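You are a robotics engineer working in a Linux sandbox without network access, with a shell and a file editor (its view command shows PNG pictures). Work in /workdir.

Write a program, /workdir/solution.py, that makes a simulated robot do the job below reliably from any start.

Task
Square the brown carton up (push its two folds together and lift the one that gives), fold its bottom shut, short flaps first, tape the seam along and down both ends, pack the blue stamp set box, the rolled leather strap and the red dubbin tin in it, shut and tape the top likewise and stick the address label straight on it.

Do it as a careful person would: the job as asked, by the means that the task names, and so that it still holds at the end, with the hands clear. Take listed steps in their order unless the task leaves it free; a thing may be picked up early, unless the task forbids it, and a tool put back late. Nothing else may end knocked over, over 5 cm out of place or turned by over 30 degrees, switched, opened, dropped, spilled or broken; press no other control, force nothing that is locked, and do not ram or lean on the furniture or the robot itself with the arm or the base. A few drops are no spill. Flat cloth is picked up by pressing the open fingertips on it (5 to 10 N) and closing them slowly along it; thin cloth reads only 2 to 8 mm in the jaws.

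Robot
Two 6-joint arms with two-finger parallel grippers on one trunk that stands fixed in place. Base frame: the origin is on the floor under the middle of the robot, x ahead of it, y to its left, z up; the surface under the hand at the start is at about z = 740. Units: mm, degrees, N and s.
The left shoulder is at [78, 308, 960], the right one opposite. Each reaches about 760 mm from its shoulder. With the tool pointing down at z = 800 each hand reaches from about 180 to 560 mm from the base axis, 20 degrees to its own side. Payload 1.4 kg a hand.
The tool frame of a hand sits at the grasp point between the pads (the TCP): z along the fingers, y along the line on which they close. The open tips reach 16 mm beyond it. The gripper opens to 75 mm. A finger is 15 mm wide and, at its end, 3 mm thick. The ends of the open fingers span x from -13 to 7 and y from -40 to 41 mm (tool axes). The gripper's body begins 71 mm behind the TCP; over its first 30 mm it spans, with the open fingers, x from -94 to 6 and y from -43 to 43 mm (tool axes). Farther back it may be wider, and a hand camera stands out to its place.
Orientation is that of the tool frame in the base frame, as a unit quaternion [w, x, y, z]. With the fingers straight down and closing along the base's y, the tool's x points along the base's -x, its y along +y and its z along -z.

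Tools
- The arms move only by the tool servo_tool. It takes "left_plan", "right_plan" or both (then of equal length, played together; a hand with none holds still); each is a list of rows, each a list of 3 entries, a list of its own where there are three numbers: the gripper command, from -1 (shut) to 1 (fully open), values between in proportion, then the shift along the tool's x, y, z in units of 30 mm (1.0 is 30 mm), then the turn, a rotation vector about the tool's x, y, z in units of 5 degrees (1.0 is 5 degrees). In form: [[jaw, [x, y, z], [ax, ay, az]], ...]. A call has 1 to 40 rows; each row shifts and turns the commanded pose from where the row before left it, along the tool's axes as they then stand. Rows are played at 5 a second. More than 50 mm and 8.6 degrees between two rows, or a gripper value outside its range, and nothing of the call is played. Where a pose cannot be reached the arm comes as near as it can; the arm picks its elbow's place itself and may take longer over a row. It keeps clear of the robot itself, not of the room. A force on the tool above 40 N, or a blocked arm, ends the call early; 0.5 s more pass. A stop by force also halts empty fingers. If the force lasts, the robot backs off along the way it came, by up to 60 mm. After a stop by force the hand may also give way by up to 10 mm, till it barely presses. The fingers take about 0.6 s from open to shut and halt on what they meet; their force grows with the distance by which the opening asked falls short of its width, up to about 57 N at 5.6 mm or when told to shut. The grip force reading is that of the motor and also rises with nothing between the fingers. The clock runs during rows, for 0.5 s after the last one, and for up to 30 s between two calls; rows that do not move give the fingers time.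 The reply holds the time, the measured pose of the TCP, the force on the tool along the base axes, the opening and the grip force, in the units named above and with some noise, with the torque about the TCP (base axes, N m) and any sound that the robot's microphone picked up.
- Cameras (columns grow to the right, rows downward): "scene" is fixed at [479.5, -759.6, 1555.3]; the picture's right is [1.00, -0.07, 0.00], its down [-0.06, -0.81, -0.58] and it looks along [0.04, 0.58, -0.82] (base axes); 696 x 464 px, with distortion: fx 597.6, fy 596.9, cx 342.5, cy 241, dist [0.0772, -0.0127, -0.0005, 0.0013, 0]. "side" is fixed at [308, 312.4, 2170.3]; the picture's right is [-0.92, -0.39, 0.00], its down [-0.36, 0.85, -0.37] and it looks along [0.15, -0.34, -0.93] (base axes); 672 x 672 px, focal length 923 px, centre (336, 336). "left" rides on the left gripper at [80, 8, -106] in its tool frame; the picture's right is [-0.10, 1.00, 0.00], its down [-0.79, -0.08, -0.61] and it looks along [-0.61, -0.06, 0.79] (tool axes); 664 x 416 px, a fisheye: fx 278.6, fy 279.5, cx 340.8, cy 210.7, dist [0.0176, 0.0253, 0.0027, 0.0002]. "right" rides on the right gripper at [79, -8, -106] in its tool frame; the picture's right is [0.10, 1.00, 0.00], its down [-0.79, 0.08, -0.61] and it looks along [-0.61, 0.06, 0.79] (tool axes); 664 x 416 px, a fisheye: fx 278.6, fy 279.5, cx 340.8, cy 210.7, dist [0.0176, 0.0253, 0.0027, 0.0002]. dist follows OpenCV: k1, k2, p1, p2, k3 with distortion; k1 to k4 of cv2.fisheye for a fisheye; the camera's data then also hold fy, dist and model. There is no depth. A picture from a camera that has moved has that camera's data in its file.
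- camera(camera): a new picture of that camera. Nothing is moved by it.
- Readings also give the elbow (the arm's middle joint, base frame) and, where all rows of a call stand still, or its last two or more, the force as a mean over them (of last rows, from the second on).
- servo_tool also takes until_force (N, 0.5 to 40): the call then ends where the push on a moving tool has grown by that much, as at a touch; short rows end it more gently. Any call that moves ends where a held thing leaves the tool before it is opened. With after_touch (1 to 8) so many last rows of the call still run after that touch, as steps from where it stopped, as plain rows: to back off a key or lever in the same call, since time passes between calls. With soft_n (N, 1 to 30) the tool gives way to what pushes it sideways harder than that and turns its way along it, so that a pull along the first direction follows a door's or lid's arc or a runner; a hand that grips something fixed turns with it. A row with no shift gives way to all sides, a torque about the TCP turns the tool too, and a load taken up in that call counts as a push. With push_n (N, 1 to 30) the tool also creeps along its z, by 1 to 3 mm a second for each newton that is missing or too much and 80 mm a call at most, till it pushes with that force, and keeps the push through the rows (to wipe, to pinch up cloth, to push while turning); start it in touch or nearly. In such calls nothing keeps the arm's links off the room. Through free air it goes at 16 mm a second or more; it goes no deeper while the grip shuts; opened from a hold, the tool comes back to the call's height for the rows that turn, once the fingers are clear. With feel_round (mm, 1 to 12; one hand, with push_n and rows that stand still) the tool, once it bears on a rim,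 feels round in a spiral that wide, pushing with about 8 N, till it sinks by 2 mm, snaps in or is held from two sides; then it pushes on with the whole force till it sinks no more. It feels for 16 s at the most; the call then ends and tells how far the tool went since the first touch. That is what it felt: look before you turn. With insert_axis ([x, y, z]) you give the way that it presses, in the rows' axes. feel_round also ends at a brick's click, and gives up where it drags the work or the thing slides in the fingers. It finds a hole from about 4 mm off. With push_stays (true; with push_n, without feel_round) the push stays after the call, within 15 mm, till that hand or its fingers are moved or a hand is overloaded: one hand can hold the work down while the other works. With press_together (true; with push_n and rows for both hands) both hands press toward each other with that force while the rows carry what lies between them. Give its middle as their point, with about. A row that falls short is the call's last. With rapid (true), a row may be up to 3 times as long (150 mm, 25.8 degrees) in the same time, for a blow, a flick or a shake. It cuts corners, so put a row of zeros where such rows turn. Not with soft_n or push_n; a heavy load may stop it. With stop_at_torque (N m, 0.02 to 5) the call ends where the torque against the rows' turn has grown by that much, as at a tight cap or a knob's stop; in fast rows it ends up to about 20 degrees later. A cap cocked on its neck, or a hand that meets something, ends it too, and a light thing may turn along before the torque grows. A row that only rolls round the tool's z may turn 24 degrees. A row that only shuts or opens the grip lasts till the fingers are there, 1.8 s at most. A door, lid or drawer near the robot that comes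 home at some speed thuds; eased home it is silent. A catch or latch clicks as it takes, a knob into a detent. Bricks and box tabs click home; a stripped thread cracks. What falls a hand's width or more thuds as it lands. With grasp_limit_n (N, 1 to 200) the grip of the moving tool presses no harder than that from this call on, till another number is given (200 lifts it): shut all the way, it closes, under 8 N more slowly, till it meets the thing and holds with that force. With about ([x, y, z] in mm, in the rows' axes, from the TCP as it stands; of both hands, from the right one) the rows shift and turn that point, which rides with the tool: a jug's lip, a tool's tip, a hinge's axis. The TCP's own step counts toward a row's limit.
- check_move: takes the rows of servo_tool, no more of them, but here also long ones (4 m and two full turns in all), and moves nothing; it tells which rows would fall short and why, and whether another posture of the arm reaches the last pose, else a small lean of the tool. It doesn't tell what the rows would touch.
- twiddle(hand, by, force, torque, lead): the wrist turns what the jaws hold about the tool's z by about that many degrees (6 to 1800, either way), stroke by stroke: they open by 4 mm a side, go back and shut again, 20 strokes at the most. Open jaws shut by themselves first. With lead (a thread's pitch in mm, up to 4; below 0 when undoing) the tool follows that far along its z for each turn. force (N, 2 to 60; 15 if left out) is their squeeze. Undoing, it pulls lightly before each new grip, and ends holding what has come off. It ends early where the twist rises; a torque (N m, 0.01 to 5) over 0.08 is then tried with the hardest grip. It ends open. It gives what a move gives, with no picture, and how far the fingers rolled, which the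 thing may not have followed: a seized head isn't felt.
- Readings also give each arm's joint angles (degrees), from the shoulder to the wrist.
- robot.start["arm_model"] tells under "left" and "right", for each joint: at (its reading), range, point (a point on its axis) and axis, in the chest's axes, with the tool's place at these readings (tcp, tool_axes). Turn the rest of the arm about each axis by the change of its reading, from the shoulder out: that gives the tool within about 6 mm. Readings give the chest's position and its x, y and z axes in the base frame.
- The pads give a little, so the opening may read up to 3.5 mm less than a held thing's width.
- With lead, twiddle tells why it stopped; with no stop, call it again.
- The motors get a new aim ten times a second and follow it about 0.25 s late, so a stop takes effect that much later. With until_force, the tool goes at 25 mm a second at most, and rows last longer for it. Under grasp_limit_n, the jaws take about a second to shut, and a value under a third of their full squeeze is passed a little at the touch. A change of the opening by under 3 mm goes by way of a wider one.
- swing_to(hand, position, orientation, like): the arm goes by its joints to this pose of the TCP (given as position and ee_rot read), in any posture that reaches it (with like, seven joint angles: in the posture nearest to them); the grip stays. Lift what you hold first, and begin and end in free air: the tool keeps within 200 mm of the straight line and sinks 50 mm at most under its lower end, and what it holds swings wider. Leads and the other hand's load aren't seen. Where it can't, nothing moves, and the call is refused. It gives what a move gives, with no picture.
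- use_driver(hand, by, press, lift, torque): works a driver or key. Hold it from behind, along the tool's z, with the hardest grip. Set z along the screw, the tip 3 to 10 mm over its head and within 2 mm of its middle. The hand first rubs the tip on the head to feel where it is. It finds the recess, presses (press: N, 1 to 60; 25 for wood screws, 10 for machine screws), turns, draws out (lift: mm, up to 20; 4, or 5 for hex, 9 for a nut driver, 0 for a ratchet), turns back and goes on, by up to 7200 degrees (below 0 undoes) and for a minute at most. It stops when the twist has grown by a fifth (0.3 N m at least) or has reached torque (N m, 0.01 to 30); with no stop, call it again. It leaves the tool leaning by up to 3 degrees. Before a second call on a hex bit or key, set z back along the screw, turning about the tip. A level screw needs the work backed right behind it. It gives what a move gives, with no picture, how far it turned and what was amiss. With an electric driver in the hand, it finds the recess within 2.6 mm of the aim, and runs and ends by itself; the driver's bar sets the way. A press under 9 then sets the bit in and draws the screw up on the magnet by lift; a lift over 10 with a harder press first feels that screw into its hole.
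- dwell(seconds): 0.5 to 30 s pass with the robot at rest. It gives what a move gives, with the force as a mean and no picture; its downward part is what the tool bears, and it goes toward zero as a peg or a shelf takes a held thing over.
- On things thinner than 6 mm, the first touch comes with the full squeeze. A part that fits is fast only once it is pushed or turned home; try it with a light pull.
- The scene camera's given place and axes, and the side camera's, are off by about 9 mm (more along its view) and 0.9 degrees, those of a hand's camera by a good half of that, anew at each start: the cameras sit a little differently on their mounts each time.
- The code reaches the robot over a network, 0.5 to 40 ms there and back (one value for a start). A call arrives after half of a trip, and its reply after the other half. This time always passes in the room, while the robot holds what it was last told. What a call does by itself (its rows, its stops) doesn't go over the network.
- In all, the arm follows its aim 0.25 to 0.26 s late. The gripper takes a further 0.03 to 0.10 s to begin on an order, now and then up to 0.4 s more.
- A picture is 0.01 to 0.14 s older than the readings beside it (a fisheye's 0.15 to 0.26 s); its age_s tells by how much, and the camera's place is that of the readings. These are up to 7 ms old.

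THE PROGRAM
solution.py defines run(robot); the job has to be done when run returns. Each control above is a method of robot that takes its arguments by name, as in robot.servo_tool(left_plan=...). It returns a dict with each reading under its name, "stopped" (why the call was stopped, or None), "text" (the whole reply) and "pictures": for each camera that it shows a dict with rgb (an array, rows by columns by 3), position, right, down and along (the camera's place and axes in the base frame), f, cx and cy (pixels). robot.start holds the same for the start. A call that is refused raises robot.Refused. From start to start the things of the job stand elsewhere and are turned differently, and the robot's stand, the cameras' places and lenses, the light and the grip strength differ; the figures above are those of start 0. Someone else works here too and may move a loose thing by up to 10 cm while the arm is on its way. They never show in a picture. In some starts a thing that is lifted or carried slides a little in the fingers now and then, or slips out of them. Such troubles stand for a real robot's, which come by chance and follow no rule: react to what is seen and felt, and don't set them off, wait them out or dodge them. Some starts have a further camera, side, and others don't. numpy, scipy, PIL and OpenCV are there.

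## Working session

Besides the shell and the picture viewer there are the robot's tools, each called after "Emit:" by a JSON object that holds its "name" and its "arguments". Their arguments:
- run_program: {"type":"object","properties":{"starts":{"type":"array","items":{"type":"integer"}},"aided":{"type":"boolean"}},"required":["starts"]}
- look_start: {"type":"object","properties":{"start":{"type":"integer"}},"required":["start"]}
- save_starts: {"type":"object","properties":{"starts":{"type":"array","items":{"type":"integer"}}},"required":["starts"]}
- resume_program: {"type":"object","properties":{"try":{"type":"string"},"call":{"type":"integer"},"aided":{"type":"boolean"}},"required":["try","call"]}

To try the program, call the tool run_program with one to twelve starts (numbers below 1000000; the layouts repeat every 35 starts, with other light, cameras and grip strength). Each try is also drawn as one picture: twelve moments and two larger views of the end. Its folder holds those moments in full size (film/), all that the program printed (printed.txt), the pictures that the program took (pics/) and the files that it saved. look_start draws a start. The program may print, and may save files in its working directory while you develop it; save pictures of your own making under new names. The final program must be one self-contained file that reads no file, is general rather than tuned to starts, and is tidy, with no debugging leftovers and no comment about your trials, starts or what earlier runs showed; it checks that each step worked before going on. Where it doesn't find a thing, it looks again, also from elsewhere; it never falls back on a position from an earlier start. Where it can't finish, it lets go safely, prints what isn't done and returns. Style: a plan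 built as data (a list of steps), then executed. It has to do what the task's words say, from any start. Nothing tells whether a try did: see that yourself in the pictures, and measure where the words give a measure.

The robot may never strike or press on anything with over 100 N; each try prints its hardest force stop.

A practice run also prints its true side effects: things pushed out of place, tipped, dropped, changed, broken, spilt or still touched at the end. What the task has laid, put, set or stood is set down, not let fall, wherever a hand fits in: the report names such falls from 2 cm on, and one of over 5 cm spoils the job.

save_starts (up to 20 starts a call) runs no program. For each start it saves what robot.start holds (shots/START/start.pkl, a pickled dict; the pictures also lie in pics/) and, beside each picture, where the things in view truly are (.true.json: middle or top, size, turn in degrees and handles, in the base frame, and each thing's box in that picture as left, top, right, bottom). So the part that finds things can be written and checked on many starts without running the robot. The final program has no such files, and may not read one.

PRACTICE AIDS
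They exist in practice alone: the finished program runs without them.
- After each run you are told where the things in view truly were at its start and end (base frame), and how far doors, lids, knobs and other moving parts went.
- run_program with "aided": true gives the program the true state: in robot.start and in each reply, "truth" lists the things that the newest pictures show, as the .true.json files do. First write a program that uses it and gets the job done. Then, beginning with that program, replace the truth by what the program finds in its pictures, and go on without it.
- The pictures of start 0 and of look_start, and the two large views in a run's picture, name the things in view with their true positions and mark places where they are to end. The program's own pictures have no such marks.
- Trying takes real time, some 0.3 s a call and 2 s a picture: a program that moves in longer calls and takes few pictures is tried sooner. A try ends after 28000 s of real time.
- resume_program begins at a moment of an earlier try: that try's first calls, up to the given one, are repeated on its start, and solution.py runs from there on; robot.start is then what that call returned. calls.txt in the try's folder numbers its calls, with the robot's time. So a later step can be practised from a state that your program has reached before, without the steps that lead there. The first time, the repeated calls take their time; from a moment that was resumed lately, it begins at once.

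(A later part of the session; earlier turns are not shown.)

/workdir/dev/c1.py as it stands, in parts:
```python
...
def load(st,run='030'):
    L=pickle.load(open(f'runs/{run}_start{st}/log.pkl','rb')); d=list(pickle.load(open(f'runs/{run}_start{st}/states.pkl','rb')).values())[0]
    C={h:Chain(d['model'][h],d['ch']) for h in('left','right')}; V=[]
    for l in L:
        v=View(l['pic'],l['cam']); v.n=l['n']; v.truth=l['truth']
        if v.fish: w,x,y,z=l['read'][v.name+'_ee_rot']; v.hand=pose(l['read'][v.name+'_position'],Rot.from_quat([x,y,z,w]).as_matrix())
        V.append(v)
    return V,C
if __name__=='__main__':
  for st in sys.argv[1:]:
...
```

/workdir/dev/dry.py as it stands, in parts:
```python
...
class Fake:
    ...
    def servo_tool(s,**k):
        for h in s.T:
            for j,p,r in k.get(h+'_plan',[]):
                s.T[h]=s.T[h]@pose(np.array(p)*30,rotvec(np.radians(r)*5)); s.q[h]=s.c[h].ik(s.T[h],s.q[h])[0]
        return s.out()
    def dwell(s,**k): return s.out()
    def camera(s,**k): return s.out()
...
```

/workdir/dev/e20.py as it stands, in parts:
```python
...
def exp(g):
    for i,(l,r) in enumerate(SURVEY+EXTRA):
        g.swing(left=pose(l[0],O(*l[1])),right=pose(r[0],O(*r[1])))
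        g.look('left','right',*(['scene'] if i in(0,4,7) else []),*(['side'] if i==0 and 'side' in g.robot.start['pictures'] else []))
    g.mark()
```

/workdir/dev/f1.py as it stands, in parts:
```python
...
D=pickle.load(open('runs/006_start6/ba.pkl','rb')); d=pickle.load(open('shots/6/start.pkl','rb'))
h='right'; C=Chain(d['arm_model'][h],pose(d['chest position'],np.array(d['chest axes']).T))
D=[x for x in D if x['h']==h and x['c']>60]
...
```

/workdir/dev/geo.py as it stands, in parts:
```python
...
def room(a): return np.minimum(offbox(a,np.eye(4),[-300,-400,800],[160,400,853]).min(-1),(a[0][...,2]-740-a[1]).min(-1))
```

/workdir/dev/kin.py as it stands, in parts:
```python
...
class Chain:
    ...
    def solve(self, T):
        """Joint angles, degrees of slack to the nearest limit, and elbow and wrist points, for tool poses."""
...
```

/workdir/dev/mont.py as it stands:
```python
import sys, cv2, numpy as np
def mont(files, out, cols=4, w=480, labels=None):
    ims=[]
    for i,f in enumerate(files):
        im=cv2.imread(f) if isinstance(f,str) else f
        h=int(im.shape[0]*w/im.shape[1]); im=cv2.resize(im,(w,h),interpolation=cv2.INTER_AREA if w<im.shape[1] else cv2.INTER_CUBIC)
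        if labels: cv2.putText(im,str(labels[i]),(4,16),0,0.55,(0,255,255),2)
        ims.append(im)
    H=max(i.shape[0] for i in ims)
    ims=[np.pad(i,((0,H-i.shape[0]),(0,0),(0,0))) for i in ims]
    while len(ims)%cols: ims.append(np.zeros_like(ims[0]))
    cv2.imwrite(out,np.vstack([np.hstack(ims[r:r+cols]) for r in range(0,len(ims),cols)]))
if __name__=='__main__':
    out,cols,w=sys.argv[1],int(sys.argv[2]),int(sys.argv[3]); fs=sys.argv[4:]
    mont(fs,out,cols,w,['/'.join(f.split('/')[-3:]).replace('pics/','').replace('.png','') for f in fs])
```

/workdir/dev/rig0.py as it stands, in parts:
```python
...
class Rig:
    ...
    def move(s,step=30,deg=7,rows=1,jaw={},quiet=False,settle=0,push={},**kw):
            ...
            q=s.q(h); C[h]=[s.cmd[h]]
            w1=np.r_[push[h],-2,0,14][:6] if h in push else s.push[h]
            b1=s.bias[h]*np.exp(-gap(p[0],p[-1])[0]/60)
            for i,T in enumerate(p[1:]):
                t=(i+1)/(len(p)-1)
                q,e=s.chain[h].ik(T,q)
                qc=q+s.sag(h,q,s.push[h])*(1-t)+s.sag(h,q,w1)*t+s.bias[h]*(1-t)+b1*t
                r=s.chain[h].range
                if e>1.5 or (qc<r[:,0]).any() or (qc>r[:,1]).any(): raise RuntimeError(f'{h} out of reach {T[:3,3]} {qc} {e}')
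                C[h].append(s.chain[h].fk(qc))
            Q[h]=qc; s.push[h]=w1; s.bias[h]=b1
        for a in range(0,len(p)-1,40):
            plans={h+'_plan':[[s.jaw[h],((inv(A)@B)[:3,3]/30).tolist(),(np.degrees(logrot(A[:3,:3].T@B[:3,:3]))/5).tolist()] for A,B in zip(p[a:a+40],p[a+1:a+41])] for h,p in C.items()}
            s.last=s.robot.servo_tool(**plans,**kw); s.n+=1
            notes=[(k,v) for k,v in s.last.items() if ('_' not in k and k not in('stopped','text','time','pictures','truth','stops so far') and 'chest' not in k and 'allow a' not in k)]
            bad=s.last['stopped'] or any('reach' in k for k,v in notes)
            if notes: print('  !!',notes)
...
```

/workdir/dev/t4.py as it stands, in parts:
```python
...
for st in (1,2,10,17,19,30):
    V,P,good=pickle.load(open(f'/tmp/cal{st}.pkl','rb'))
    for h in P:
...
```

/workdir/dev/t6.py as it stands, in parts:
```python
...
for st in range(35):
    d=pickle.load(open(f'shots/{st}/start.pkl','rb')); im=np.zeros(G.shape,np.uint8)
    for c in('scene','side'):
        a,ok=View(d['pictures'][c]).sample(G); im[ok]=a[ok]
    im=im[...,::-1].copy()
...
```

View /workdir/v/a.png

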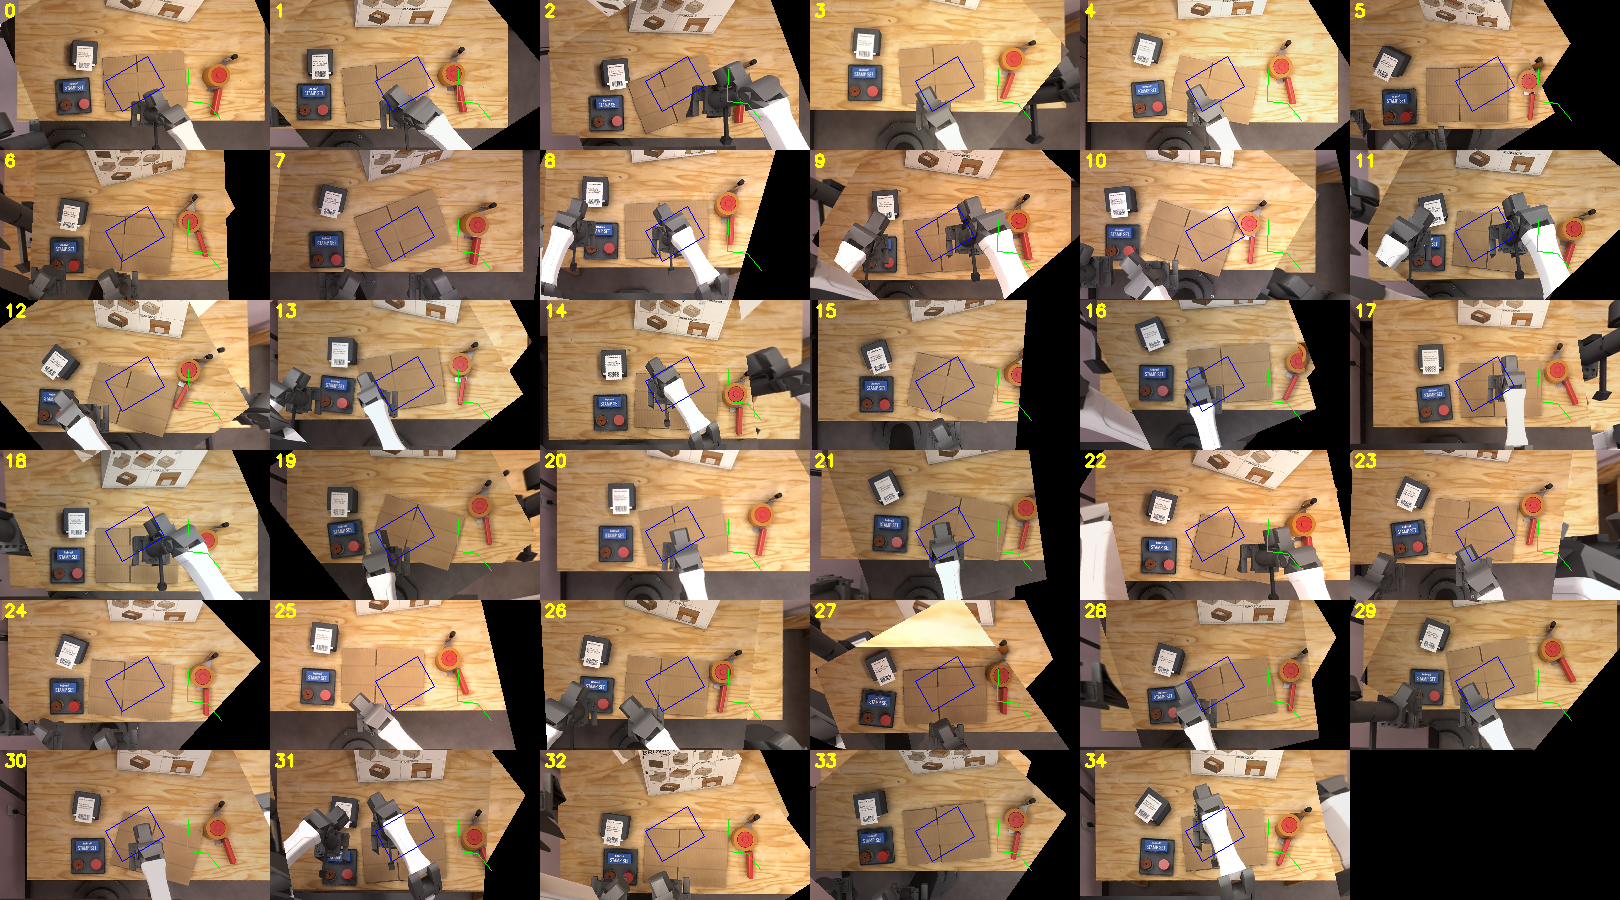

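```bash
mkdir -p /workdir/src && cd /workdir && cat > src/a_geo.py <<'E'
"""Squares up a flat carton, shuts and tapes its bottom, packs it, shuts and tapes its top and labels it.

Units are mm, degrees and N. Poses are 4 x 4 matrices in the base frame; the helpers take whole arrays of them.
"""
import cv2
import numpy as np
from scipy.sparse.csgraph import shortest_path
from scipy.spatial.transform import Rotation

# ---------------------------------------------------------------------------------------------------- geometry

X, Y, Z = np.eye(3)
TABLE = 740.0


class Failed(Exception):
    """A step did not go as it should."""


def require(condition, complaint):
    if not condition:
        raise Failed(complaint)


def sin(deg):
    return np.sin(np.radians(deg))


def cos(deg):
    return np.cos(np.radians(deg))


def wrap(deg, period=360):
    return (deg + period / 2) % period - period / 2


def heading(v):
    return np.degrees(np.arctan2(v[..., 1], v[..., 0]))


def norm(v):
    return np.sqrt((v * v).sum(-1))


def unit(v):
    return v / (norm(v)[..., None] + 1e-12)


def vec(*parts):
    return np.stack(np.broadcast_arrays(*parts), -1).astype(float)


def every(*choices):
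    """All combinations of the choices, as one flat array for each."""
    return [a.ravel() for a in np.meshgrid(*choices, indexing='ij')]


def pose(p=(0, 0, 0), R=np.eye(3)):
    T = np.zeros(np.broadcast_shapes(np.shape(p)[:-1], np.shape(R)[:-2]) + (4, 4))
    T[..., :3, :3], T[..., :3, 3], T[..., 3, 3] = R, p, 1
    return T


def shift(x=0, y=0, z=0):
    return pose(vec(x, y, z))


def turn(axis, deg):
    k, deg = np.cross(np.eye(3), axis), np.asarray(deg)[..., None, None]
    return pose(R=np.eye(3) + sin(deg) * k + (1 - cos(deg)) * (k @ k))


def spot(x, y, z, yaw=0):
    return shift(x, y, z) @ turn(Z, yaw)


def origin(T):
    return T[..., :3, 3]


def yaw_of(T):
    return heading(T[..., :3, 0])


def inv(T):
    return np.linalg.inv(T)


def apply(T, p):
    """One point, or rows of points, carried by one pose or by many."""
    p = np.asarray(p, float)
    if p.ndim == 1:
        return T[..., :3, :3] @ p + origin(T)
    return p @ np.swapaxes(T[..., :3, :3], -1, -2) + origin(T)[..., None, :]


def nudge(T, x):
    """T shifted by x[:3] and turned about its own origin by the rotation vector x[3:]."""
    return pose(origin(T) + x[..., :3], Rotation.from_rotvec(np.radians(x[..., 3:])).as_matrix() @ T[:3, :3])


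def change(A, B):
    """The nudge that takes A to B."""
    return np.r_[origin(B) - origin(A), np.degrees(Rotation.from_matrix(B[:3, :3] @ A[:3, :3].T).as_rotvec())]


def aim(yaw=0, pitch=0, roll=0):
    """Tool axes that point down, tipped by pitch toward the heading yaw, and rolled."""
    return turn(Z, yaw) @ turn(Y, 180 - np.asarray(pitch)) @ turn(Z, roll)


def carry(T, balls):
    """Balls (x, y, z, radius) carried by poses."""
    p = apply(T, balls[:, :3])
    return np.concatenate([p, np.broadcast_to(balls[:, 3:], p.shape[:-1] + (1,))], -1)


def block(T, low, high):
    """A cuboid as the pose of its middle and its half sizes."""
    low, high = np.array(low, float), np.array(high, float)
    return T @ pose((low + high) / 2), (high - low) / 2


def off_blocks(balls, blocks):
    gap = balls[..., 2] - TABLE
    for T, half in blocks:
        out = np.abs(apply(inv(T), balls[..., :3])) - half
        gap = np.minimum(gap, norm(np.maximum(out, 0)) + np.minimum(out.max(-1), 0))
    return gap - balls[..., 3]


def off_balls(a, b):
    return (norm(a[..., :, None, :3] - b[..., None, :, :3]) - b[..., None, :, 3]).min(-1) - a[..., 3]


# -------------------------------------------------------------------------------------------------- arm model

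FINGERTIP = np.array([-2.0, 0, 16])
BY_TIP = pose(-FINGERTIP)
SHELF = block(np.eye(4), (-300, -400, 800), (160, 400, 853))
BOARD = block(np.eye(4), (690, -600, TABLE), (1000, -40, 1100))
FINGER_BALLS = np.array([(x, side * y, z, r, side) for x, y, z, r in (
    (-2, 2, 10, 6), (-5, 3, -10, 9), (-12, 3, -35, 14), (-15, 0, -60, 18), (-50, 0, -60, 18)) for side in (1, -1)], float)
PALM_BALLS = np.array([(x, y, -86, 22) for x in (-14, -44, -74) for y in (23, -23)]
                      + [(-44, 0, -125, 32), (80, 0, -106, 24), (40, 0, -112, 10)], float)


class Chain:
    """Kinematics of one arm, with joint angles counted from the posture in which the hand points straight ahead."""

    def __init__(self, model, chest):
        joints, neutral = [0, 1, 3, 4, 5, 6], np.array([0, 0, 90, 0, 90, 0])
        T, points, axes = chest, [], []
        for j, angle in zip(joints, neutral):
            point, axis = np.array(model['point'][j], float), unit(np.array(model['axis'][j], float))
            points.append(apply(T, point))
            axes.append(T[:3, :3] @ axis)
            T = T @ pose(point) @ turn(axis, angle - model['at'][j]) @ pose(-point)
        p = np.array(points)
        sense = np.sign((np.array(axes) * [Z, Y, Y, Y, Z, X]).sum(1))
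        self.limits = np.sort((np.array(model['range'])[joints].T - neutral) * sense, 0)
        self.base = np.r_[p[0, :2], p[1, 2]]
        self.offset, self.link = p[1, 0] - p[0, 0], p[4, 0] - p[3, 0]
        self.upper, self.fore = norm(p[2] - p[1]), norm(p[3] - p[2])
        self.crank = 90 - heading((p[3] - p[2])[::2])
        self.wrist = apply(turn(Y, -90), [p[4, 0], p[5, 1], p[5, 2]] - apply(T, model['tcp']))

    def frames(self, q):
        """The tool's pose, and a point on each joint's axis with that axis."""
        column = pose(self.base) @ turn(Z, q[..., 0])
        shoulder = column @ shift(self.offset) @ turn(Y, q[..., 1])
        elbow = shoulder @ shift(z=self.upper) @ turn(Y, q[..., 2] + self.crank)
        knuckle = elbow @ shift(z=self.fore) @ turn(Y, q[..., 3] - self.crank)
        wrist = knuckle @ shift(self.link) @ turn(Z, q[..., 4])
        links = np.stack([column, shoulder, elbow, knuckle, wrist, wrist], -3)
        axes = np.einsum('...jab,jb->...ja', links[..., :3, :3], np.array([Z, Y, Y, Y, Z, X]))
        return wrist @ turn(X, q[..., 5]) @ turn(Y, 90) @ pose(-self.wrist), origin(links), axes

    def tool(self, q):
        return self.frames(q)[0]

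    def joints(self, T):
        """Joint angles for tool poses; a pose beyond reach gives an elbow angle beyond its limit."""
        w = apply(T, self.wrist) - self.base
        azimuth = heading(w)
        R = turn(Z, -azimuth) @ T
        pitch = -heading(R[..., :3:2, 2])
        arm = vec(w[..., 2] + self.link * sin(pitch), norm(w[..., :2]) - self.link * cos(pitch) - self.offset)
        a, b = self.upper, self.fore
        bend = np.degrees(np.arccos(np.clip((norm(arm) ** 2 - a * a - b * b) / (2 * a * b), -1, 1)))
        lift = heading(arm) - heading(vec(a + b * cos(bend), b * sin(bend)))
        return vec(azimuth, lift, bend - self.crank, wrap(pitch - lift - bend + self.crank),
                   np.degrees(np.arcsin(np.clip(R[..., 1, 2], -1, 1))), heading(R[..., 1, 1::-1]))

    def slack(self, q):
        """Degrees left to the nearest joint limit or to a nearly stretched elbow."""
        return np.minimum(np.minimum(q - self.limits[0], self.limits[1] - q).min(-1), q[..., 2] + self.crank - 12)

    def torques(self, q, loads=()):
        """Joint torques (N m) of the arm's own weight, and of forces at points of the tool."""
        T, at, axes = self.frames(q)

        def moment(place, force, last=6):
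            return np.cross(axes, place[..., None, :] - at) @ force / 1000 * (np.arange(6) < last)
        own = (moment(at[..., 1:3, :].mean(-2), -14 * Z, 2) + moment(at[..., 2:4, :].mean(-2), -10 * Z, 3)
               + moment(at[..., 4, :], -5 * Z, 4) + moment(apply(T, (-44, 0, -110)), -9 * Z))
        return own, sum((moment(apply(T, point), force) for force, point in loads), 0 * own)

    def balls(self, q, width, held):
        """Balls that cover the fingers (first), what they hold, the hand and the forearm."""
        T, at, _ = self.frames(q)
        fingers = FINGER_BALLS[:, :4] + np.outer(FINGER_BALLS[:, 4], [0, width / 2, 0, 0])
        t = np.linspace(0, 1, 6)[:, None]
        arm = np.concatenate([at[..., 2:3, :] * (1 - t) + at[..., 3:4, :] * t, at[..., 4:5, :]], -2)
        radii = np.broadcast_to(np.array([40, 32, 30, 30, 32, 40, 42.0])[:, None], arm.shape[:-1] + (1,))
        return np.concatenate([carry(T, np.r_[fingers, held, PALM_BALLS]), np.concatenate([arm, radii], -1)], -2)
E
cat > src/b_cam.py <<'E'
from a_geo import *
# ---------------------------------------------------------------------------------------------------- cameras


def blur(image, sigma):
    return cv2.GaussianBlur(image, (0, 0), sigma)


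class View:
    """One picture with its lens, its place as given and its place T as calibrated."""

    def __init__(self, name, data):
        self.name = name
        self.rgb = np.ascontiguousarray(data['rgb'])
        u, _, vt = np.linalg.svd(np.column_stack([data['right'], data['down'], data['along']]))
        self.given = self.T = pose(data['position'], u @ vt)
        self.focal = vec(data['f'], data.get('fy', data['f']))
        self.centre = vec(data['cx'], data['cy'])
        self.fisheye = data.get('model') == 'fisheye'
        self.dist = np.array(data.get('dist', np.zeros(5)), float)
        self.posture = None
        self.arms = np.zeros((0, 4))

    def project(self, points):
        """The pixels of points, and whether they are in the picture."""
        p = (np.asarray(points, float) - origin(self.T)) @ self.T[:3, :3]
        if self.fisheye:
            angle = np.arctan2(norm(p[..., :2]), p[..., 2])
            xy = unit(p[..., :2]) * (angle * np.polyval(np.r_[self.dist[3::-1], 1], angle ** 2))[..., None]
            seen = angle < 1.1
        else:
            x, y = np.moveaxis(p[..., :2] / np.maximum(p[..., 2:], 1), -1, 0)
            rr, (k1, k2, p1, p2, k3) = x * x + y * y, self.dist
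            s = 1 + rr * (k1 + rr * (k2 + rr * k3)) + 2 * (p1 * y + p2 * x)
            xy, seen = vec(x * s + p2 * rr, y * s + p1 * rr), rr < 1
        uv = xy * self.focal + self.centre
        return uv, seen & ((uv > 1) & (uv < np.array(self.rgb.shape[1::-1]) - 2)).all(-1)

    def rays(self, uv):
        K = np.r_[np.c_[np.diag(self.focal), self.centre], [Z]]
        undistort = cv2.fisheye.undistortPoints if self.fisheye else cv2.undistortPoints
        xy = undistort(np.array(uv, float).reshape(-1, 1, 2), K, self.dist)[:, 0]
        return unit(vec(*xy.T, 1)) @ self.T[:3, :3].T

    def sample(self, image, points):
        uv, seen = self.project(points)
        return cv2.remap(image, uv.astype(np.float32), None, cv2.INTER_LINEAR), seen
E
cat > src/c_rig.py <<'E'
from b_cam import *
# ----------------------------------------------------------------------------------------------------- motion

STIFFNESS = np.radians([300, 350, 280, 12, 12, 12])  # N m a degree
FRICTION = np.array([0.05, 0.27, 0.15, 0.68, 0.58, 1.0])  # degrees by which a moving joint trails
NOTHING = np.zeros((0, 4))
NO_FORCE = (np.zeros(3), FINGERTIP)
# An arm's flaws: nudge of its camera's mount (6), nudge of its base (6), joint offsets (6), degrees of give a N m (4).
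USUAL_FLAWS = np.r_[np.zeros(18), 0.05, 0.0, 0.36, 0.75]
FLAW_SPREAD = np.r_[[5] * 3, [.5] * 3, [4] * 3, [.6] * 3, [1.0] * 3, [2.5] * 3, .1, .1, .3, .3]


class Arm:
    """One arm: where it is read, where it truly is, and what it was last told."""

    def __init__(self, name, reply):
        self.name = name
        self.chain = Chain(reply['arm_model'][name], pose(reply['chest position'], np.array(reply['chest axes']).T))
        self.flaws = USUAL_FLAWS
        self.opening, self.held, self.weight = 75.0, NOTHING, NO_FORCE
        self.read(reply)
        self.restart()

    def read(self, reply):
        w, x, y, z = reply[self.name + '_ee_rot']
        self.reading = pose(reply[self.name + '_position'], Rotation.from_quat([x, y, z, w]).as_matrix())
        self.q = self.chain.joints(self.reading)
        self.width = reply[self.name + '_width']

    def restart(self):
        """Goes on from the reading, as the robot does after a stop."""
        self.command, self.push = self.reading, NO_FORCE
        self.trim, self.drag = np.zeros(6), np.zeros(6)
        self.goal = self.here

    def loads(self, push=None):
        force, point = push or self.push
        return [self.weight, (-force, point)]

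    def stance(self, flaws):
        return nudge(pose(self.chain.base), flaws[6:12]) @ pose(-self.chain.base)

    def unread(self, q, loads, flaws):
        """The part of the joint angles that the motors do not read."""
        return flaws[12:18] + sum(self.chain.torques(q, loads)) * np.r_[0, flaws[18:], 0]

    def true_tool(self, q, loads, flaws):
        return self.stance(flaws) @ self.chain.tool(q + self.unread(q, loads, flaws))

    def true_camera(self, view, flaws):
        mount = inv(self.chain.tool(view.posture[0])) @ view.given
        return self.true_tool(*view.posture, flaws) @ mount @ nudge(np.eye(4), flaws[:6])

    @property
    def here(self):
        return self.true_tool(self.q, self.loads(), self.flaws)

    def joints(self, T, push=None):
        """The joint readings at which the tool is truly at T."""
        true = self.chain.joints(inv(self.stance(self.flaws)) @ T)
        return true - self.unread(true - self.flaws[12:18], self.loads(push), self.flaws)

    def balls(self, q=None, opening=None):
        q = self.q if q is None else q
        true = q + self.unread(q, self.loads(), self.flaws)
        balls = self.chain.balls(true, self.width if opening is None else opening, self.held)
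        balls[..., :3] = apply(self.stance(self.flaws), balls[..., :3])
        return balls

    def rows(self, path, push):
        """Rows that lead the tool along true poses, ahead of the joints' friction and their give under load."""
        q = self.joints(np.array([self.goal, *path]), push)
        share = np.minimum(np.arange(len(q)) / min(len(path), 5), 1)[:, None]
        old, new = (self.chain.torques(q, self.loads(p))[1] for p in (self.push, push))
        give = (old * (1 - share) + new * share) / STIFFNESS
        rows = []
        for k in range(1, len(q)):
            self.drag = np.clip(self.drag + (q[k] - q[k - 1]) / 0.5, -1, 1)
            self.trim = self.trim * np.exp(-norm(q[k] - q[k - 1]) / 30)
            angles = np.clip(q[k] - give[k] + self.drag * FRICTION + self.trim, *(self.chain.limits + [[.7], [-.7]]))
            target = self.chain.tool(angles)
            step = change(np.eye(4), inv(self.command) @ target)
            parts = int(max(norm(step[:3]) / 49, norm(step[3:]) / 8.5)) + 1
            start = self.command
            for T in nudge(start, np.outer(np.arange(1, parts + 1) / parts, change(start, target))):
                step, self.command = change(np.eye(4), inv(self.command) @ T), T
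                rows.append([self.opening / 37.5 - 1, list(step[:3] / 30), list(step[3:] / 5)])
        self.goal, self.push = path[-1], push
        return rows


class Rig:
    """Both arms and the cameras. Poses are true ones, and travel keeps clear of the blocks in room."""

    def __init__(self, robot):
        self.robot = robot
        self.left, self.right = self.arms = [Arm(name, robot.start) for name in ('left', 'right')]
        self.fixed = {name: np.zeros(6) for name in ('scene', 'side') if name in robot.start['pictures']}
        self.room = {'shelf': [SHELF], 'board': [BOARD]}
        self.heard = ''
        self.random = np.random.default_rng(0)

    def other(self, arm):
        return self.right if arm is self.left else self.left

    def take(self, reply):
        for arm in self.arms:
            arm.read(reply)
        self.heard += f" {reply.get('heard') or ''}"
        return reply

    def wait(self, seconds):
        self.take(self.robot.dwell(seconds=seconds))

    def play(self, paths, pushes=None, **options):
        """Leads arms along their paths together, a pose a row. A push is a force, or a force and a point of the tool."""
        pushes = {arm: (pushes or {}).get(arm, arm.push) for arm in paths}
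        pushes = {arm: p if isinstance(p, tuple) else (p, FINGERTIP) for arm, p in pushes.items()}
        for arm, path in paths.items():
            require(arm.chain.slack(arm.joints(np.array(path))).min() > -1.5, f'the {arm.name} hand cannot reach')
        plans = {arm.name + '_plan': arm.rows(path, pushes[arm]) for arm, path in paths.items()}
        count = max(map(len, plans.values()))
        for rows in plans.values():
            rows += [[rows[-1][0], [0, 0, 0], [0, 0, 0]]] * (count - len(rows))
        for first in range(0, count, 40):
            reply = self.take(self.robot.servo_tool(**{k: rows[first:first + 40] for k, rows in plans.items()}, **options))
            trouble = reply['stopped'] or next((key for key in reply if 'out of reach' in key), None)
            if trouble:
                for arm in paths:
                    arm.restart()
                raise Failed(f'the move was stopped: {trouble}')

    def move(self, goals, pushes=None, step=12, rows=1, settle=0, **options):
        """Moves arms in straight lines through their poses, by step mm a row."""
        goals = {**{arm: arm.goal for arm in pushes or {}}, **goals}
        goals = {arm: np.reshape(T, (-1, 4, 4)) for arm, T in goals.items()}
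        paths = {arm: [arm.goal] for arm in goals}
        legs = max(map(len, goals.values()))
        for leg in range(legs):
            ways = {arm: change(paths[arm][-1], T[min(leg, len(T) - 1)]) for arm, T in goals.items()}
            count = max(max(norm(w[:3]) / step, norm(w[3:]) / min(step / 2, 6.5)) for w in ways.values())
            count = int(np.ceil(max(count, rows, 3 / legs if pushes else 1)))
            for arm, way in ways.items():
                paths[arm] += list(nudge(paths[arm][-1], np.outer(np.arange(1, count + 1) / count, way)))
        self.play({arm: path[1:] for arm, path in paths.items()}, pushes, **options)
        self.settle(goals, settle)

    def settle(self, arms, tries=2):
        """Trims the commands until the hands, in free air, are where they were sent."""
        for _ in range(tries):
            off = [arm for arm in arms if norm(change(arm.here, arm.goal) * [1, 1, 1, 1.5, 1.5, 1.5]) > 1.8]
            for arm in off:
                error = arm.joints(arm.goal) - arm.q
                arm.trim = arm.trim + error
            if off:
                self.play({arm: [arm.goal] for arm in off})

    def jaws(self, openings, force=200):
        for arm, opening in openings.items():
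            arm.opening = opening
        self.move({arm: arm.goal for arm in openings}, rows=4 if force == 200 else 7, grasp_limit_n=force)

    def clearance(self, arm, q, opening=None, touching=0, ignore=(), other=None):
        """The least gap of the arm to the room and the other arm; its first balls may be touching things."""
        balls = arm.balls(q, opening)
        blocks = [b for name, group in self.room.items() if name not in ignore for b in group]
        other = self.other(arm).balls() if other is None else other
        gap = off_blocks(balls[..., touching:, :], blocks).min(-1)
        return np.minimum(gap, off_balls(balls, other).min(-1) - 12) if other.size else gap

    def rate(self, arm, paths, **context):
        """How comfortably the arm does each of some paths: under zero, it cannot."""
        q = arm.joints(paths)
        slack = arm.chain.slack(q).min(-1)
        ease = np.minimum(1.5 * (slack - 2), 25)
        fit = slack > 0
        if fit.any():
            ease[fit] = np.minimum(ease[fit], self.clearance(arm, q[fit], **context).min(-1))
        return np.where(fit, ease, ease - 100)

    def route(self, arm, goal, opening):
        """A way by the joints to the goal that keeps clear of everything, found on a random roadmap."""
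        ends = arm.joints(np.array([arm.goal, goal]))
        require(arm.chain.slack(ends[1]) > 0, f'the {arm.name} hand cannot reach')
        weights = np.array([7, 7, 6, 4, 3, 1.5])
        end_gaps = np.minimum(self.clearance(arm, ends, opening), 22) - 3

        def free(q):
            wanted = (end_gaps + 0.1 * norm((q[:, None] - ends) * weights)).min(1)
            return self.clearance(arm, q, opening) > np.minimum(wanted, 20)

        def line(a, b, step):
            return np.linspace(a, b, int(norm((b - a) * weights) / step) + 2)
        nodes, shut = ends, []
        for spread in (0, 12, 20, 30, 45):
            new = ends[0] + self.random.random((5 * spread, 1)) * (ends[1] - ends[0])
            new = new + self.random.normal(0, spread, new.shape) * [.6, .8, 1, 1.4, 1, 1]
            if spread:
                nodes = np.r_[nodes, new[(arm.chain.slack(new) > 3) & free(new)]]
            lengths = (norm((nodes[:, None] - nodes) * weights) + 30) ** (1.15 if spread else 1)
            for _ in range(150):
                for i, j in shut:
                    lengths[i, j] = lengths[j, i] = np.inf
                before = shortest_path(lengths, indices=0, return_predecessors=True)[1]
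                if before[1] < 0:
                    break
                stops = [1]
                while stops[0]:
                    stops.insert(0, before[stops[0]])
                legs = list(zip(stops, stops[1:]))
                bad = [(i, j) for i, j in legs if not free(line(nodes[i], nodes[j], 18)).all()]
                if not bad:
                    return np.concatenate([line(nodes[i], nodes[j], 4)[1:] for i, j in legs])
                shut += bad
        raise Failed(f'the {arm.name} hand finds no free way')

    def travel(self, arm, goal, opening=None, step=45, settle=0):
        """Takes a hand through free air to a pose, setting its opening on the way."""
        way = arm.true_tool(self.route(arm, goal, max(arm.width, opening or 0)), arm.loads(), arm.flaws)
        path = [arm.goal]
        for T in way[:-1]:
            d = change(path[-1], T)
            if max(norm(d[:3]) / (step - 5), norm(d[3:]) / 6) > 1:
                path.append(T)
        arm.opening = arm.opening if opening is None else opening
        self.play({arm: path[1:] + [goal]}, {arm: NO_FORCE})
        self.settle([arm], settle)

    def look(self, *arms, fixed=True):
        """Pictures from the cameras of these arms and from the fixed ones."""
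        if arms:
            self.wait(0.5)
        views = []
        for source in [*arms, *(self.fixed if fixed else ())]:
            name = getattr(source, 'name', source)
            view = View(name, self.robot.camera(camera=name)['pictures'][name])
            if source in arms:
                view.posture = source.q, source.loads()
                view.T = source.true_camera(view, source.flaws)
            else:
                view.T = nudge(view.given, self.fixed[name])
            view.arms = np.concatenate([arm.balls() for arm in self.arms])
            views.append(view)
        return views
E
cat > src/d_cal.py <<'E'
from c_rig import *
# ------------------------------------------------------------------------------------------------ calibration
# The grain of the table is seen from many places, and the flaws of arms and cameras are fitted to make it agree.

CELL = 1.5
GRID = vec(np.arange(150, 1000, CELL)[:, None], np.arange(-850, 550, CELL), TABLE).astype(np.float32)


def grain(view):
    """The picture laid on the table's plane and band-passed, and where it shows wood."""
    r, g, b = np.moveaxis(blur(view.rgb.astype(np.float32), 1), -1, 0)
    woody = (r > 80) & (g > 0.5 * r) & (b < 0.93 * g) & (g < 1.05 * r) & (b < 0.86 * r)
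    r, g, b = np.moveaxis(np.log(view.rgb.astype(np.float32) + 10), -1, 0)
    flat, seen = view.sample(np.dstack([(g + b) / 2, r - b, cv2.erode(woody.astype(np.float32), np.ones((5, 5)))]), GRID)
    way = GRID - origin(view.T).astype(np.float32)
    sharp = (way * way).sum(-1) / np.abs(way[..., 2]) / view.focal[0] < 4.5
    mask = (seen & sharp & (flat[..., 2] > 0.99)).astype(np.float32)

    def band(channel, *sigmas):
        fine, wide = (blur(flat[..., channel] * mask, s) / (blur(mask, s) + 1e-4) for s in sigmas)
        return fine - wide
    card = blur(mask * (np.abs(band(1, 2, 7)) < 0.014), 8) > 0.6 * blur(mask, 8) + 0.05
    wood = mask * (1 - cv2.dilate(card.astype(np.float32), np.ones((25, 25))))
    return np.tanh(band(0, 1, 5) * wood / 0.06), wood


def match(first, second, reach, stride, half=16):
    """For patches of one grain picture: their place, their place in the other, and how well each way is fixed."""
    (a, wood_a), (b, wood_b) = first, second
    both, e, found = cv2.blur(wood_a * wood_b, (2 * half + 1,) * 2), half + reach, []
    for i, j in np.argwhere(both[e:-e:stride, e:-e:stride] > 0.9) * stride + e:
        fit = cv2.matchTemplate(b[i - e:i + e + 1, j - e:j + e + 1], a[i - half:i + half + 1, j - half:j + half + 1],
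                                cv2.TM_CCOEFF_NORMED)
        u, v = np.unravel_index(fit.argmax(), fit.shape)
        if fit[u, v] < 0.6 or min(u, v) == 0 or max(u, v) == 2 * reach:
            continue
        n = fit[u - 1:u + 2, v - 1:v + 2].astype(float)
        twist = (n[0, 2] + n[2, 0] - n[2, 2] - n[0, 0]) / 4
        curve = np.array([[2 * n[1, 1] - n[2, 1] - n[0, 1], twist], [twist, 2 * n[1, 1] - n[1, 2] - n[1, 0]]])
        sharpness, ways = np.linalg.eigh(curve)
        if sharpness[0] > 1e-3:
            peak = np.clip(np.linalg.solve(curve, [n[2, 1] - n[0, 1], n[1, 2] - n[1, 0]]) / 2, -1, 1) + (u, v) - reach
            weights = (ways * np.sqrt(sharpness / (1.05 - n[1, 1]))).T * 4 / CELL
            found.append(np.r_[GRID[i, j, :2], GRID[i, j, :2] + peak * CELL, weights.ravel()])
    return np.array(found).reshape(-1, 8)


def slide(rays):
    """How a point on the table moves when its ray is shifted."""
    P = np.tile(np.diag([1.0, 1, 0]), (len(rays), 1, 1))
    P[:, :2, 2] = -rays[:, :2] / rays[:, 2:]
    return P


def swivel(rays):
    """How the end of a ray moves with a degree of turn about each axis."""
    return np.radians(np.stack([np.cross(axis, rays) for axis in (X, Y, Z)], -1))


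def tie(found, A, B):
    """Matches as rays of camera A, and the weights that turn camera B's unit rays into misfits."""
    a, b = (vec(*p.T, TABLE) - origin(T) for p, T in ((found[:, :2], A), (found[:, 2:4], B)))
    return a @ A[:3, :3], found[:, 4:].reshape(-1, 2, 2) @ slide(b)[:, :2] @ B[:3, :3] * norm(b)[:, None, None]


def misfit(rays, weights, A, B):
    """The misfits of tied rays, and how they change with nudges of the two cameras."""
    a = rays @ A[:3, :3].T
    a *= (TABLE - A[2, 3]) / a[:, 2:]
    b = origin(A) + a - origin(B)
    W = weights @ B[:3, :3].T / norm(b)[:, None, None]
    r = W @ b[..., None]
    W = W - r * (b / (b * b).sum(1, keepdims=True))[:, None]
    return r[..., 0], np.concatenate([W @ slide(a), W @ slide(a) @ swivel(a), -W, -W @ swivel(b)], -1)


def calibrate(rig, views):
    """Fits the flaws of both arms and of the fixed cameras, and tells how many matches bear out each arm's."""
    arms, m, n = {arm.name: arm for arm in rig.arms}, len(FLAW_SPREAD), len(views)
    sizes = {**{name: m for name in arms}, **{name: 6 for name in rig.fixed}, 'views': 6 * n}
    part = {name: slice(end - sizes[name], end) for name, end in zip(sizes, np.cumsum(list(sizes.values())))}
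    spread = np.concatenate([FLAW_SPREAD] * 2 + [np.repeat([9, .7], 3)] * len(rig.fixed)
                            + [np.repeat([.6, .12] if v.name in arms else [.01, .001], 3) for v in views])
    usual = np.r_[USUAL_FLAWS, USUAL_FLAWS, np.zeros(len(spread) - 2 * m)]

    def place(v, x):
        return arms[v.name].true_camera(v, x) if v.name in arms else nudge(v.given, x)
    x, effect = usual.copy(), np.eye(6 * n, len(spread), len(spread) - 6 * n)
    for i, v in enumerate(views):
        own = x[part[v.name]]
        v.T = place(v, own)
        effect[6 * i:6 * i + 6, part[v.name]] = np.transpose([change(v.T, place(v, own + d / 100)) * 100 for d in np.eye(len(own))])
    for reach, stride, scales in ((30, 24, (150, 80, 40, 20, 10)), (12, 20, (30, 15, 8, 5)), (5, 16, (8, 5, 3, 2)), (3, 14, (3, 2, 1.5))):
        grains = [grain(v) for v in views]
        found = [(i, j, match(grains[i], grains[j], reach, stride)) for i in range(n) for j in range(i)
                 if views[i].name in arms or views[i].name != views[j].name]
        ties = [(i, j, *tie(f, views[i].T, views[j].T)) for i, j, f in found if len(f)]
        for scale in scales:
            H, g, support = np.zeros((6 * n, 6 * n)), np.zeros(6 * n), np.zeros(n)
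            for i, j, rays, weights in ties:
                r, J = misfit(rays, weights, views[i].T, views[j].T)
                trust = 1 / (1 + (r * r).sum(1) / scale ** 2)
                support[[i, j]] += (trust > 0.5).sum()
                J, r = (J * trust[:, None, None] / scale).reshape(-1, 12), (r * trust[:, None] / scale).ravel()
                k = np.r_[6 * i:6 * i + 6, 6 * j:6 * j + 6]
                H[np.ix_(k, k)] += J.T @ J
                g[k] += J.T @ r
            x -= np.linalg.solve(effect.T @ H @ effect + np.diag(spread ** -2.0), effect.T @ g + (x - usual) / spread ** 2)
            for v, loose in zip(views, x[part['views']].reshape(-1, 6)):
                v.T = nudge(place(v, x[part[v.name]]), loose)
    rig.fixed = {name: x[part[name]] for name in rig.fixed}
    for arm in rig.arms:
        arm.flaws = x[part[arm.name]]
        arm.goal = arm.here
    return support
E
```

```text
(no output)
```

```bash
cd /workdir && cat > src/t_cal.py <<'E'
import pickle,sys,time
from d_cal import *
np.set_printoptions(precision=1,suppress=True,linewidth=220)
class R: pass
def load(st,side=True,stops=99):
    L=pickle.load(open(f'runs/030_start{st}/log.pkl','rb')); r=R(); r.start=pickle.load(open(f'shots/{st}/start.pkl','rb'))
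    rig=Rig(r); V=[]
    if not side: rig.fixed.pop('side')
    for l in L:
        v=View(l['cam'],l['pic']); v.truth=l['truth']
        for a in rig.arms:
            a.read(l['read'])
            if a.name==v.name: v.posture=a.q,a.loads()
        v.arms=np.concatenate([a.balls() for a in rig.arms])
        if v.name=='left' and sum(u.name=='left' for u in V)>=stops: break
        if side or v.name!='side': V.append(v)
    return rig,V
if __name__=='__main__':
  for st in sys.argv[1:]:
    A,V=load(st); B,W=load(st,False,8)
    print('fk check',np.abs(A.left.chain.tool(A.left.q)-A.left.reading).max())
    calibrate(A,V); t=time.time(); s=calibrate(B,W); print(st,s.astype(int),round(time.time()-t))
    for a,b in zip(A.arms,B.arms):
        D=np.array([change(a.true_tool(*v.posture,a.flaws),b.true_tool(*v.posture,b.flaws)) for v in V if v.name==a.name])
        print('  mean',D.mean(0),'max dev',np.abs(D-D.mean(0)).max(0))
    pickle.dump((A,V,B,W),open(f'/tmp/cal{st}.pkl','wb'))
E
(python3 src/t_cal.py 1 2 10 > /tmp/o1 2>&1 & python3 src/t_cal.py 17 19 30 > /tmp/o2 2>&1; wait); cat /tmp/o1 /tmp/o2
```

```text
fk check 5.684341886080802e-14
1 [101 781 713 349 603 461 670 327 680 462 456 687 570 899 799 639 515 399 453] 15
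  mean [ 1.4 -1.   2.2  0.   0.  -0.2] max dev [1.2 1.1 0.7 0.1 0.1 0. ]
  mean [ 0.1 -1.4  0.4  0.   0.  -0.2] max dev [0.9 0.5 0.6 0.  0.1 0. ]
fk check 5.684341886080802e-14
2 [536 502 938 526 500 553 410 619 679 629 386 992 712 699 569 387 278 535 832] 13
  mean [-0.8  1.7  1.5  0.  -0.   0.1] max dev [0.7 0.3 0.5 0.1 0.  0.1]
  mean [-0.4  0.5  0.5 -0.  -0.   0. ] max dev [0.6 0.3 0.4 0.1 0.1 0. ]
fk check 1.1368683772161603e-13
10 [  65  791  951  128  378  273  993  240  885  209  753  948  299 1204 1021  668  727  450  895] 14
  mean [-0.2 -1.   1.3  0.  -0.  -0.1] max dev [0.5 0.4 0.3 0.  0.1 0.1]
  mean [-0.8 -1.2  0.4 -0.1  0.  -0.1] max dev [0.4 0.4 1.2 0.1 0.2 0. ]
fk check 1.7053025658242404e-13
17 [329 574 682 242 574 328 447 253 551 218 284 578 312 610 454 459 200 585 864] 14
  mean [ 0.9 -0.1  1.7  0.  -0.   0.1] max dev [0.3 0.9 0.5 0.1 0.1 0.2]
  mean [ 0.6 -0.7  0.4 -0.   0.   0. ] max dev [0.4 0.3 0.3 0.1 0.  0. ]
fk check 8.526512829121202e-14
19 [231 498 554 307 403 235 235 226 462 265 247 624 318 619 188 226 127 503 394] 12
  mean [-0.1 -0.5  1.   0.   0.1  0. ] max dev [0.9 0.6 0.8 0.1 0.1 0.2]
  mean [-1.  -1.3 -0.  -0.1  0.  -0.1] max dev [1.  0.4 0.6 0.  0.1 0. ]
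fk check 1.1368683772161603e-13
30 [334 397 291 286 431 284 526 213 619 194 329 221 199 685 434 416 183 434 486] 12
  mean [ 0.2 -1.7  1.9  0.  -0.1 -0.3] max dev [1.3 1.  0.6 0.1 0.1 0.1]
  mean [-2.7 -3.   0.4  0.1 -0.  -0.3] max dev [1.5 0.7 0.7 0.1 0.1 0. ]
```

```bash
cd /workdir && cp dev/mont.py src/ && cat > src/t_col.py <<'E'
import pickle,sys
from t_cal import *
from mont import mont
def logs(v,s=1.2):
    return np.log(blur(v.rgb.astype(np.float32),s)+4)
def model(V):
    M={}
    for name in set(v.name for v in V):
        P=[]
        for v in V:
            if v.name==name:
                f,_=v.sample(logs(v),GRID); P.append(f[grain(v)[1]>0][::7])
        P=np.concatenate(P); A=np.c_[P[:,0]-P[:,2],np.ones(len(P))]; y=P[:,1]-P[:,2]; w=np.ones(len(P))
        for k in range(8):
            c=np.linalg.lstsq(A*w[:,None],y*w,rcond=None)[0]; r=y-A@c; w=1/(1+(r/.015)**2)
        M[name]=c; print(name,c.round(3).tolist(),np.percentile(r,[10,90]).round(3).tolist(),end=' ')
    print(); return M
def show(v,c):
    P=logs(v); r=P[...,1]-P[...,2]-c[0]*(P[...,0]-P[...,2])-c[1]
    return [cv2.resize(a,(664,416)) for a in (v.rgb[...,::-1].copy(),cv2.applyColorMap(np.clip(128+r*128/.06,0,255).astype(np.uint8),cv2.COLORMAP_JET))]
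ims=[]
for st in (1,2,19,30):
    A,V,B,W=pickle.load(open(f'/tmp/cal{st}.pkl','rb')); M=model(V)
    if st==1:
        for run,cam in (('017','scene'),('023','scene'),('028','scene'),('027','left'),('010','scene')):
            l=[l for l in pickle.load(open(f'runs/{run}_start1/log.pkl','rb')) if l['cam']==cam][-1]; ims+=show(View(cam,l['pic']),M[cam])
    else:
        for cam,k in (('scene',2),('right',5)): ims+=show([v for v in V if v.name==cam][k],M[cam])
ims+=show(V[0],M['left'])
mont(ims,'v/a.png',4,400)
E
python3 src/t_col.py
```

```text
side [0.665, -0.032] [-0.031, 0.012] scene [0.681, -0.029] [-0.04, 0.012] left [0.568, 0.023] [-0.027, 0.03] right [0.579, 0.031] [-0.033, 0.054] Traceback (most recent call last):
  File "/workdir/src/t_col.py", line 26, in <module>
    l=[l for l in pickle.load(open(f'runs/{run}_start1/log.pkl','rb')) if l['cam']==cam][-1]; ims+=show(View(cam,l['pic']),M[cam])
      ~~~~~~~~~~~~~~~~~~~~~~~~~~~~~~~~~~~~~~~~~~~~~~~~~~~~~~~~~~~~~~~~~~~~~~~~~~~~~~~~~~^^^^
IndexError: list index out of range
```

View /workdir/v/a.png

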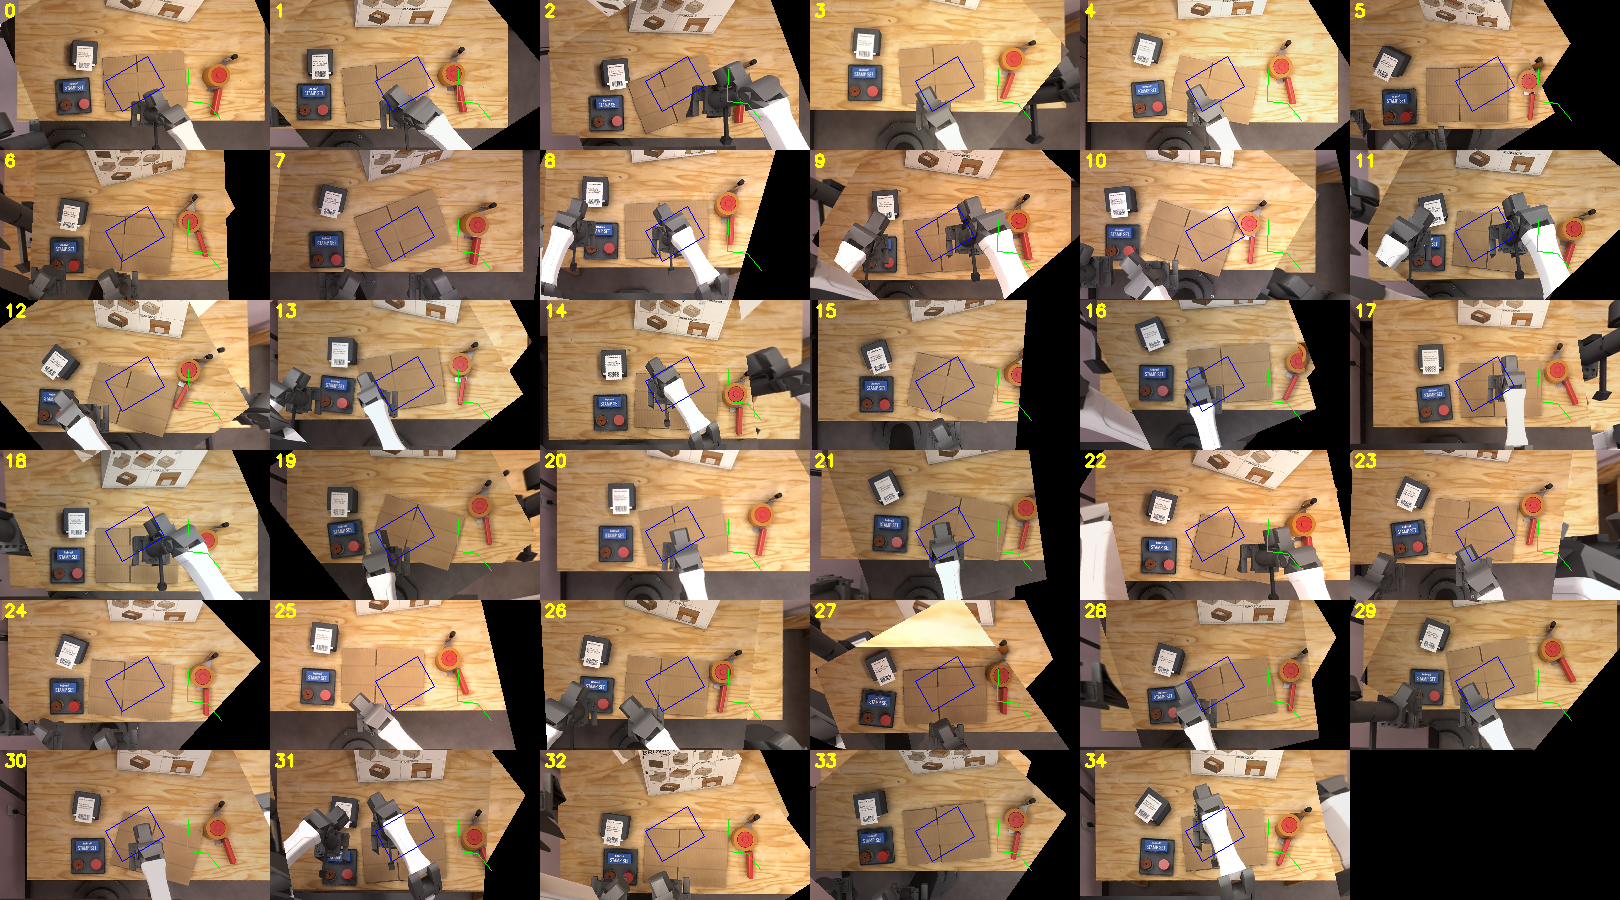

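```bash
cd /workdir && rm v/a.png; sed -i "s/,('010','scene'))/,('029','scene'))/" src/t_col.py && python3 src/t_col.py
```

```text
scene [0.681, -0.029] [-0.04, 0.012] left [0.568, 0.023] [-0.027, 0.03] side [0.665, -0.032] [-0.031, 0.012] right [0.579, 0.031] [-0.033, 0.054] 
scene [0.633, -0.024] [-0.03, 0.019] left [0.652, -0.034] [-0.027, 0.018] side [0.677, -0.047] [-0.029, 0.009] right [0.65, -0.031] [-0.018, 0.014] 
scene [0.667, -0.058] [-0.032, 0.017] left [0.599, 0.009] [-0.019, 0.025] side [0.651, -0.021] [-0.026, 0.018] right [0.66, -0.026] [-0.019, 0.011] 
scene [0.653, -0.024] [-0.018, 0.013] left [0.665, -0.027] [-0.018, 0.016] side [0.653, -0.049] [-0.02, 0.025] right [0.472, 0.108] [-0.05, 0.051] 
```

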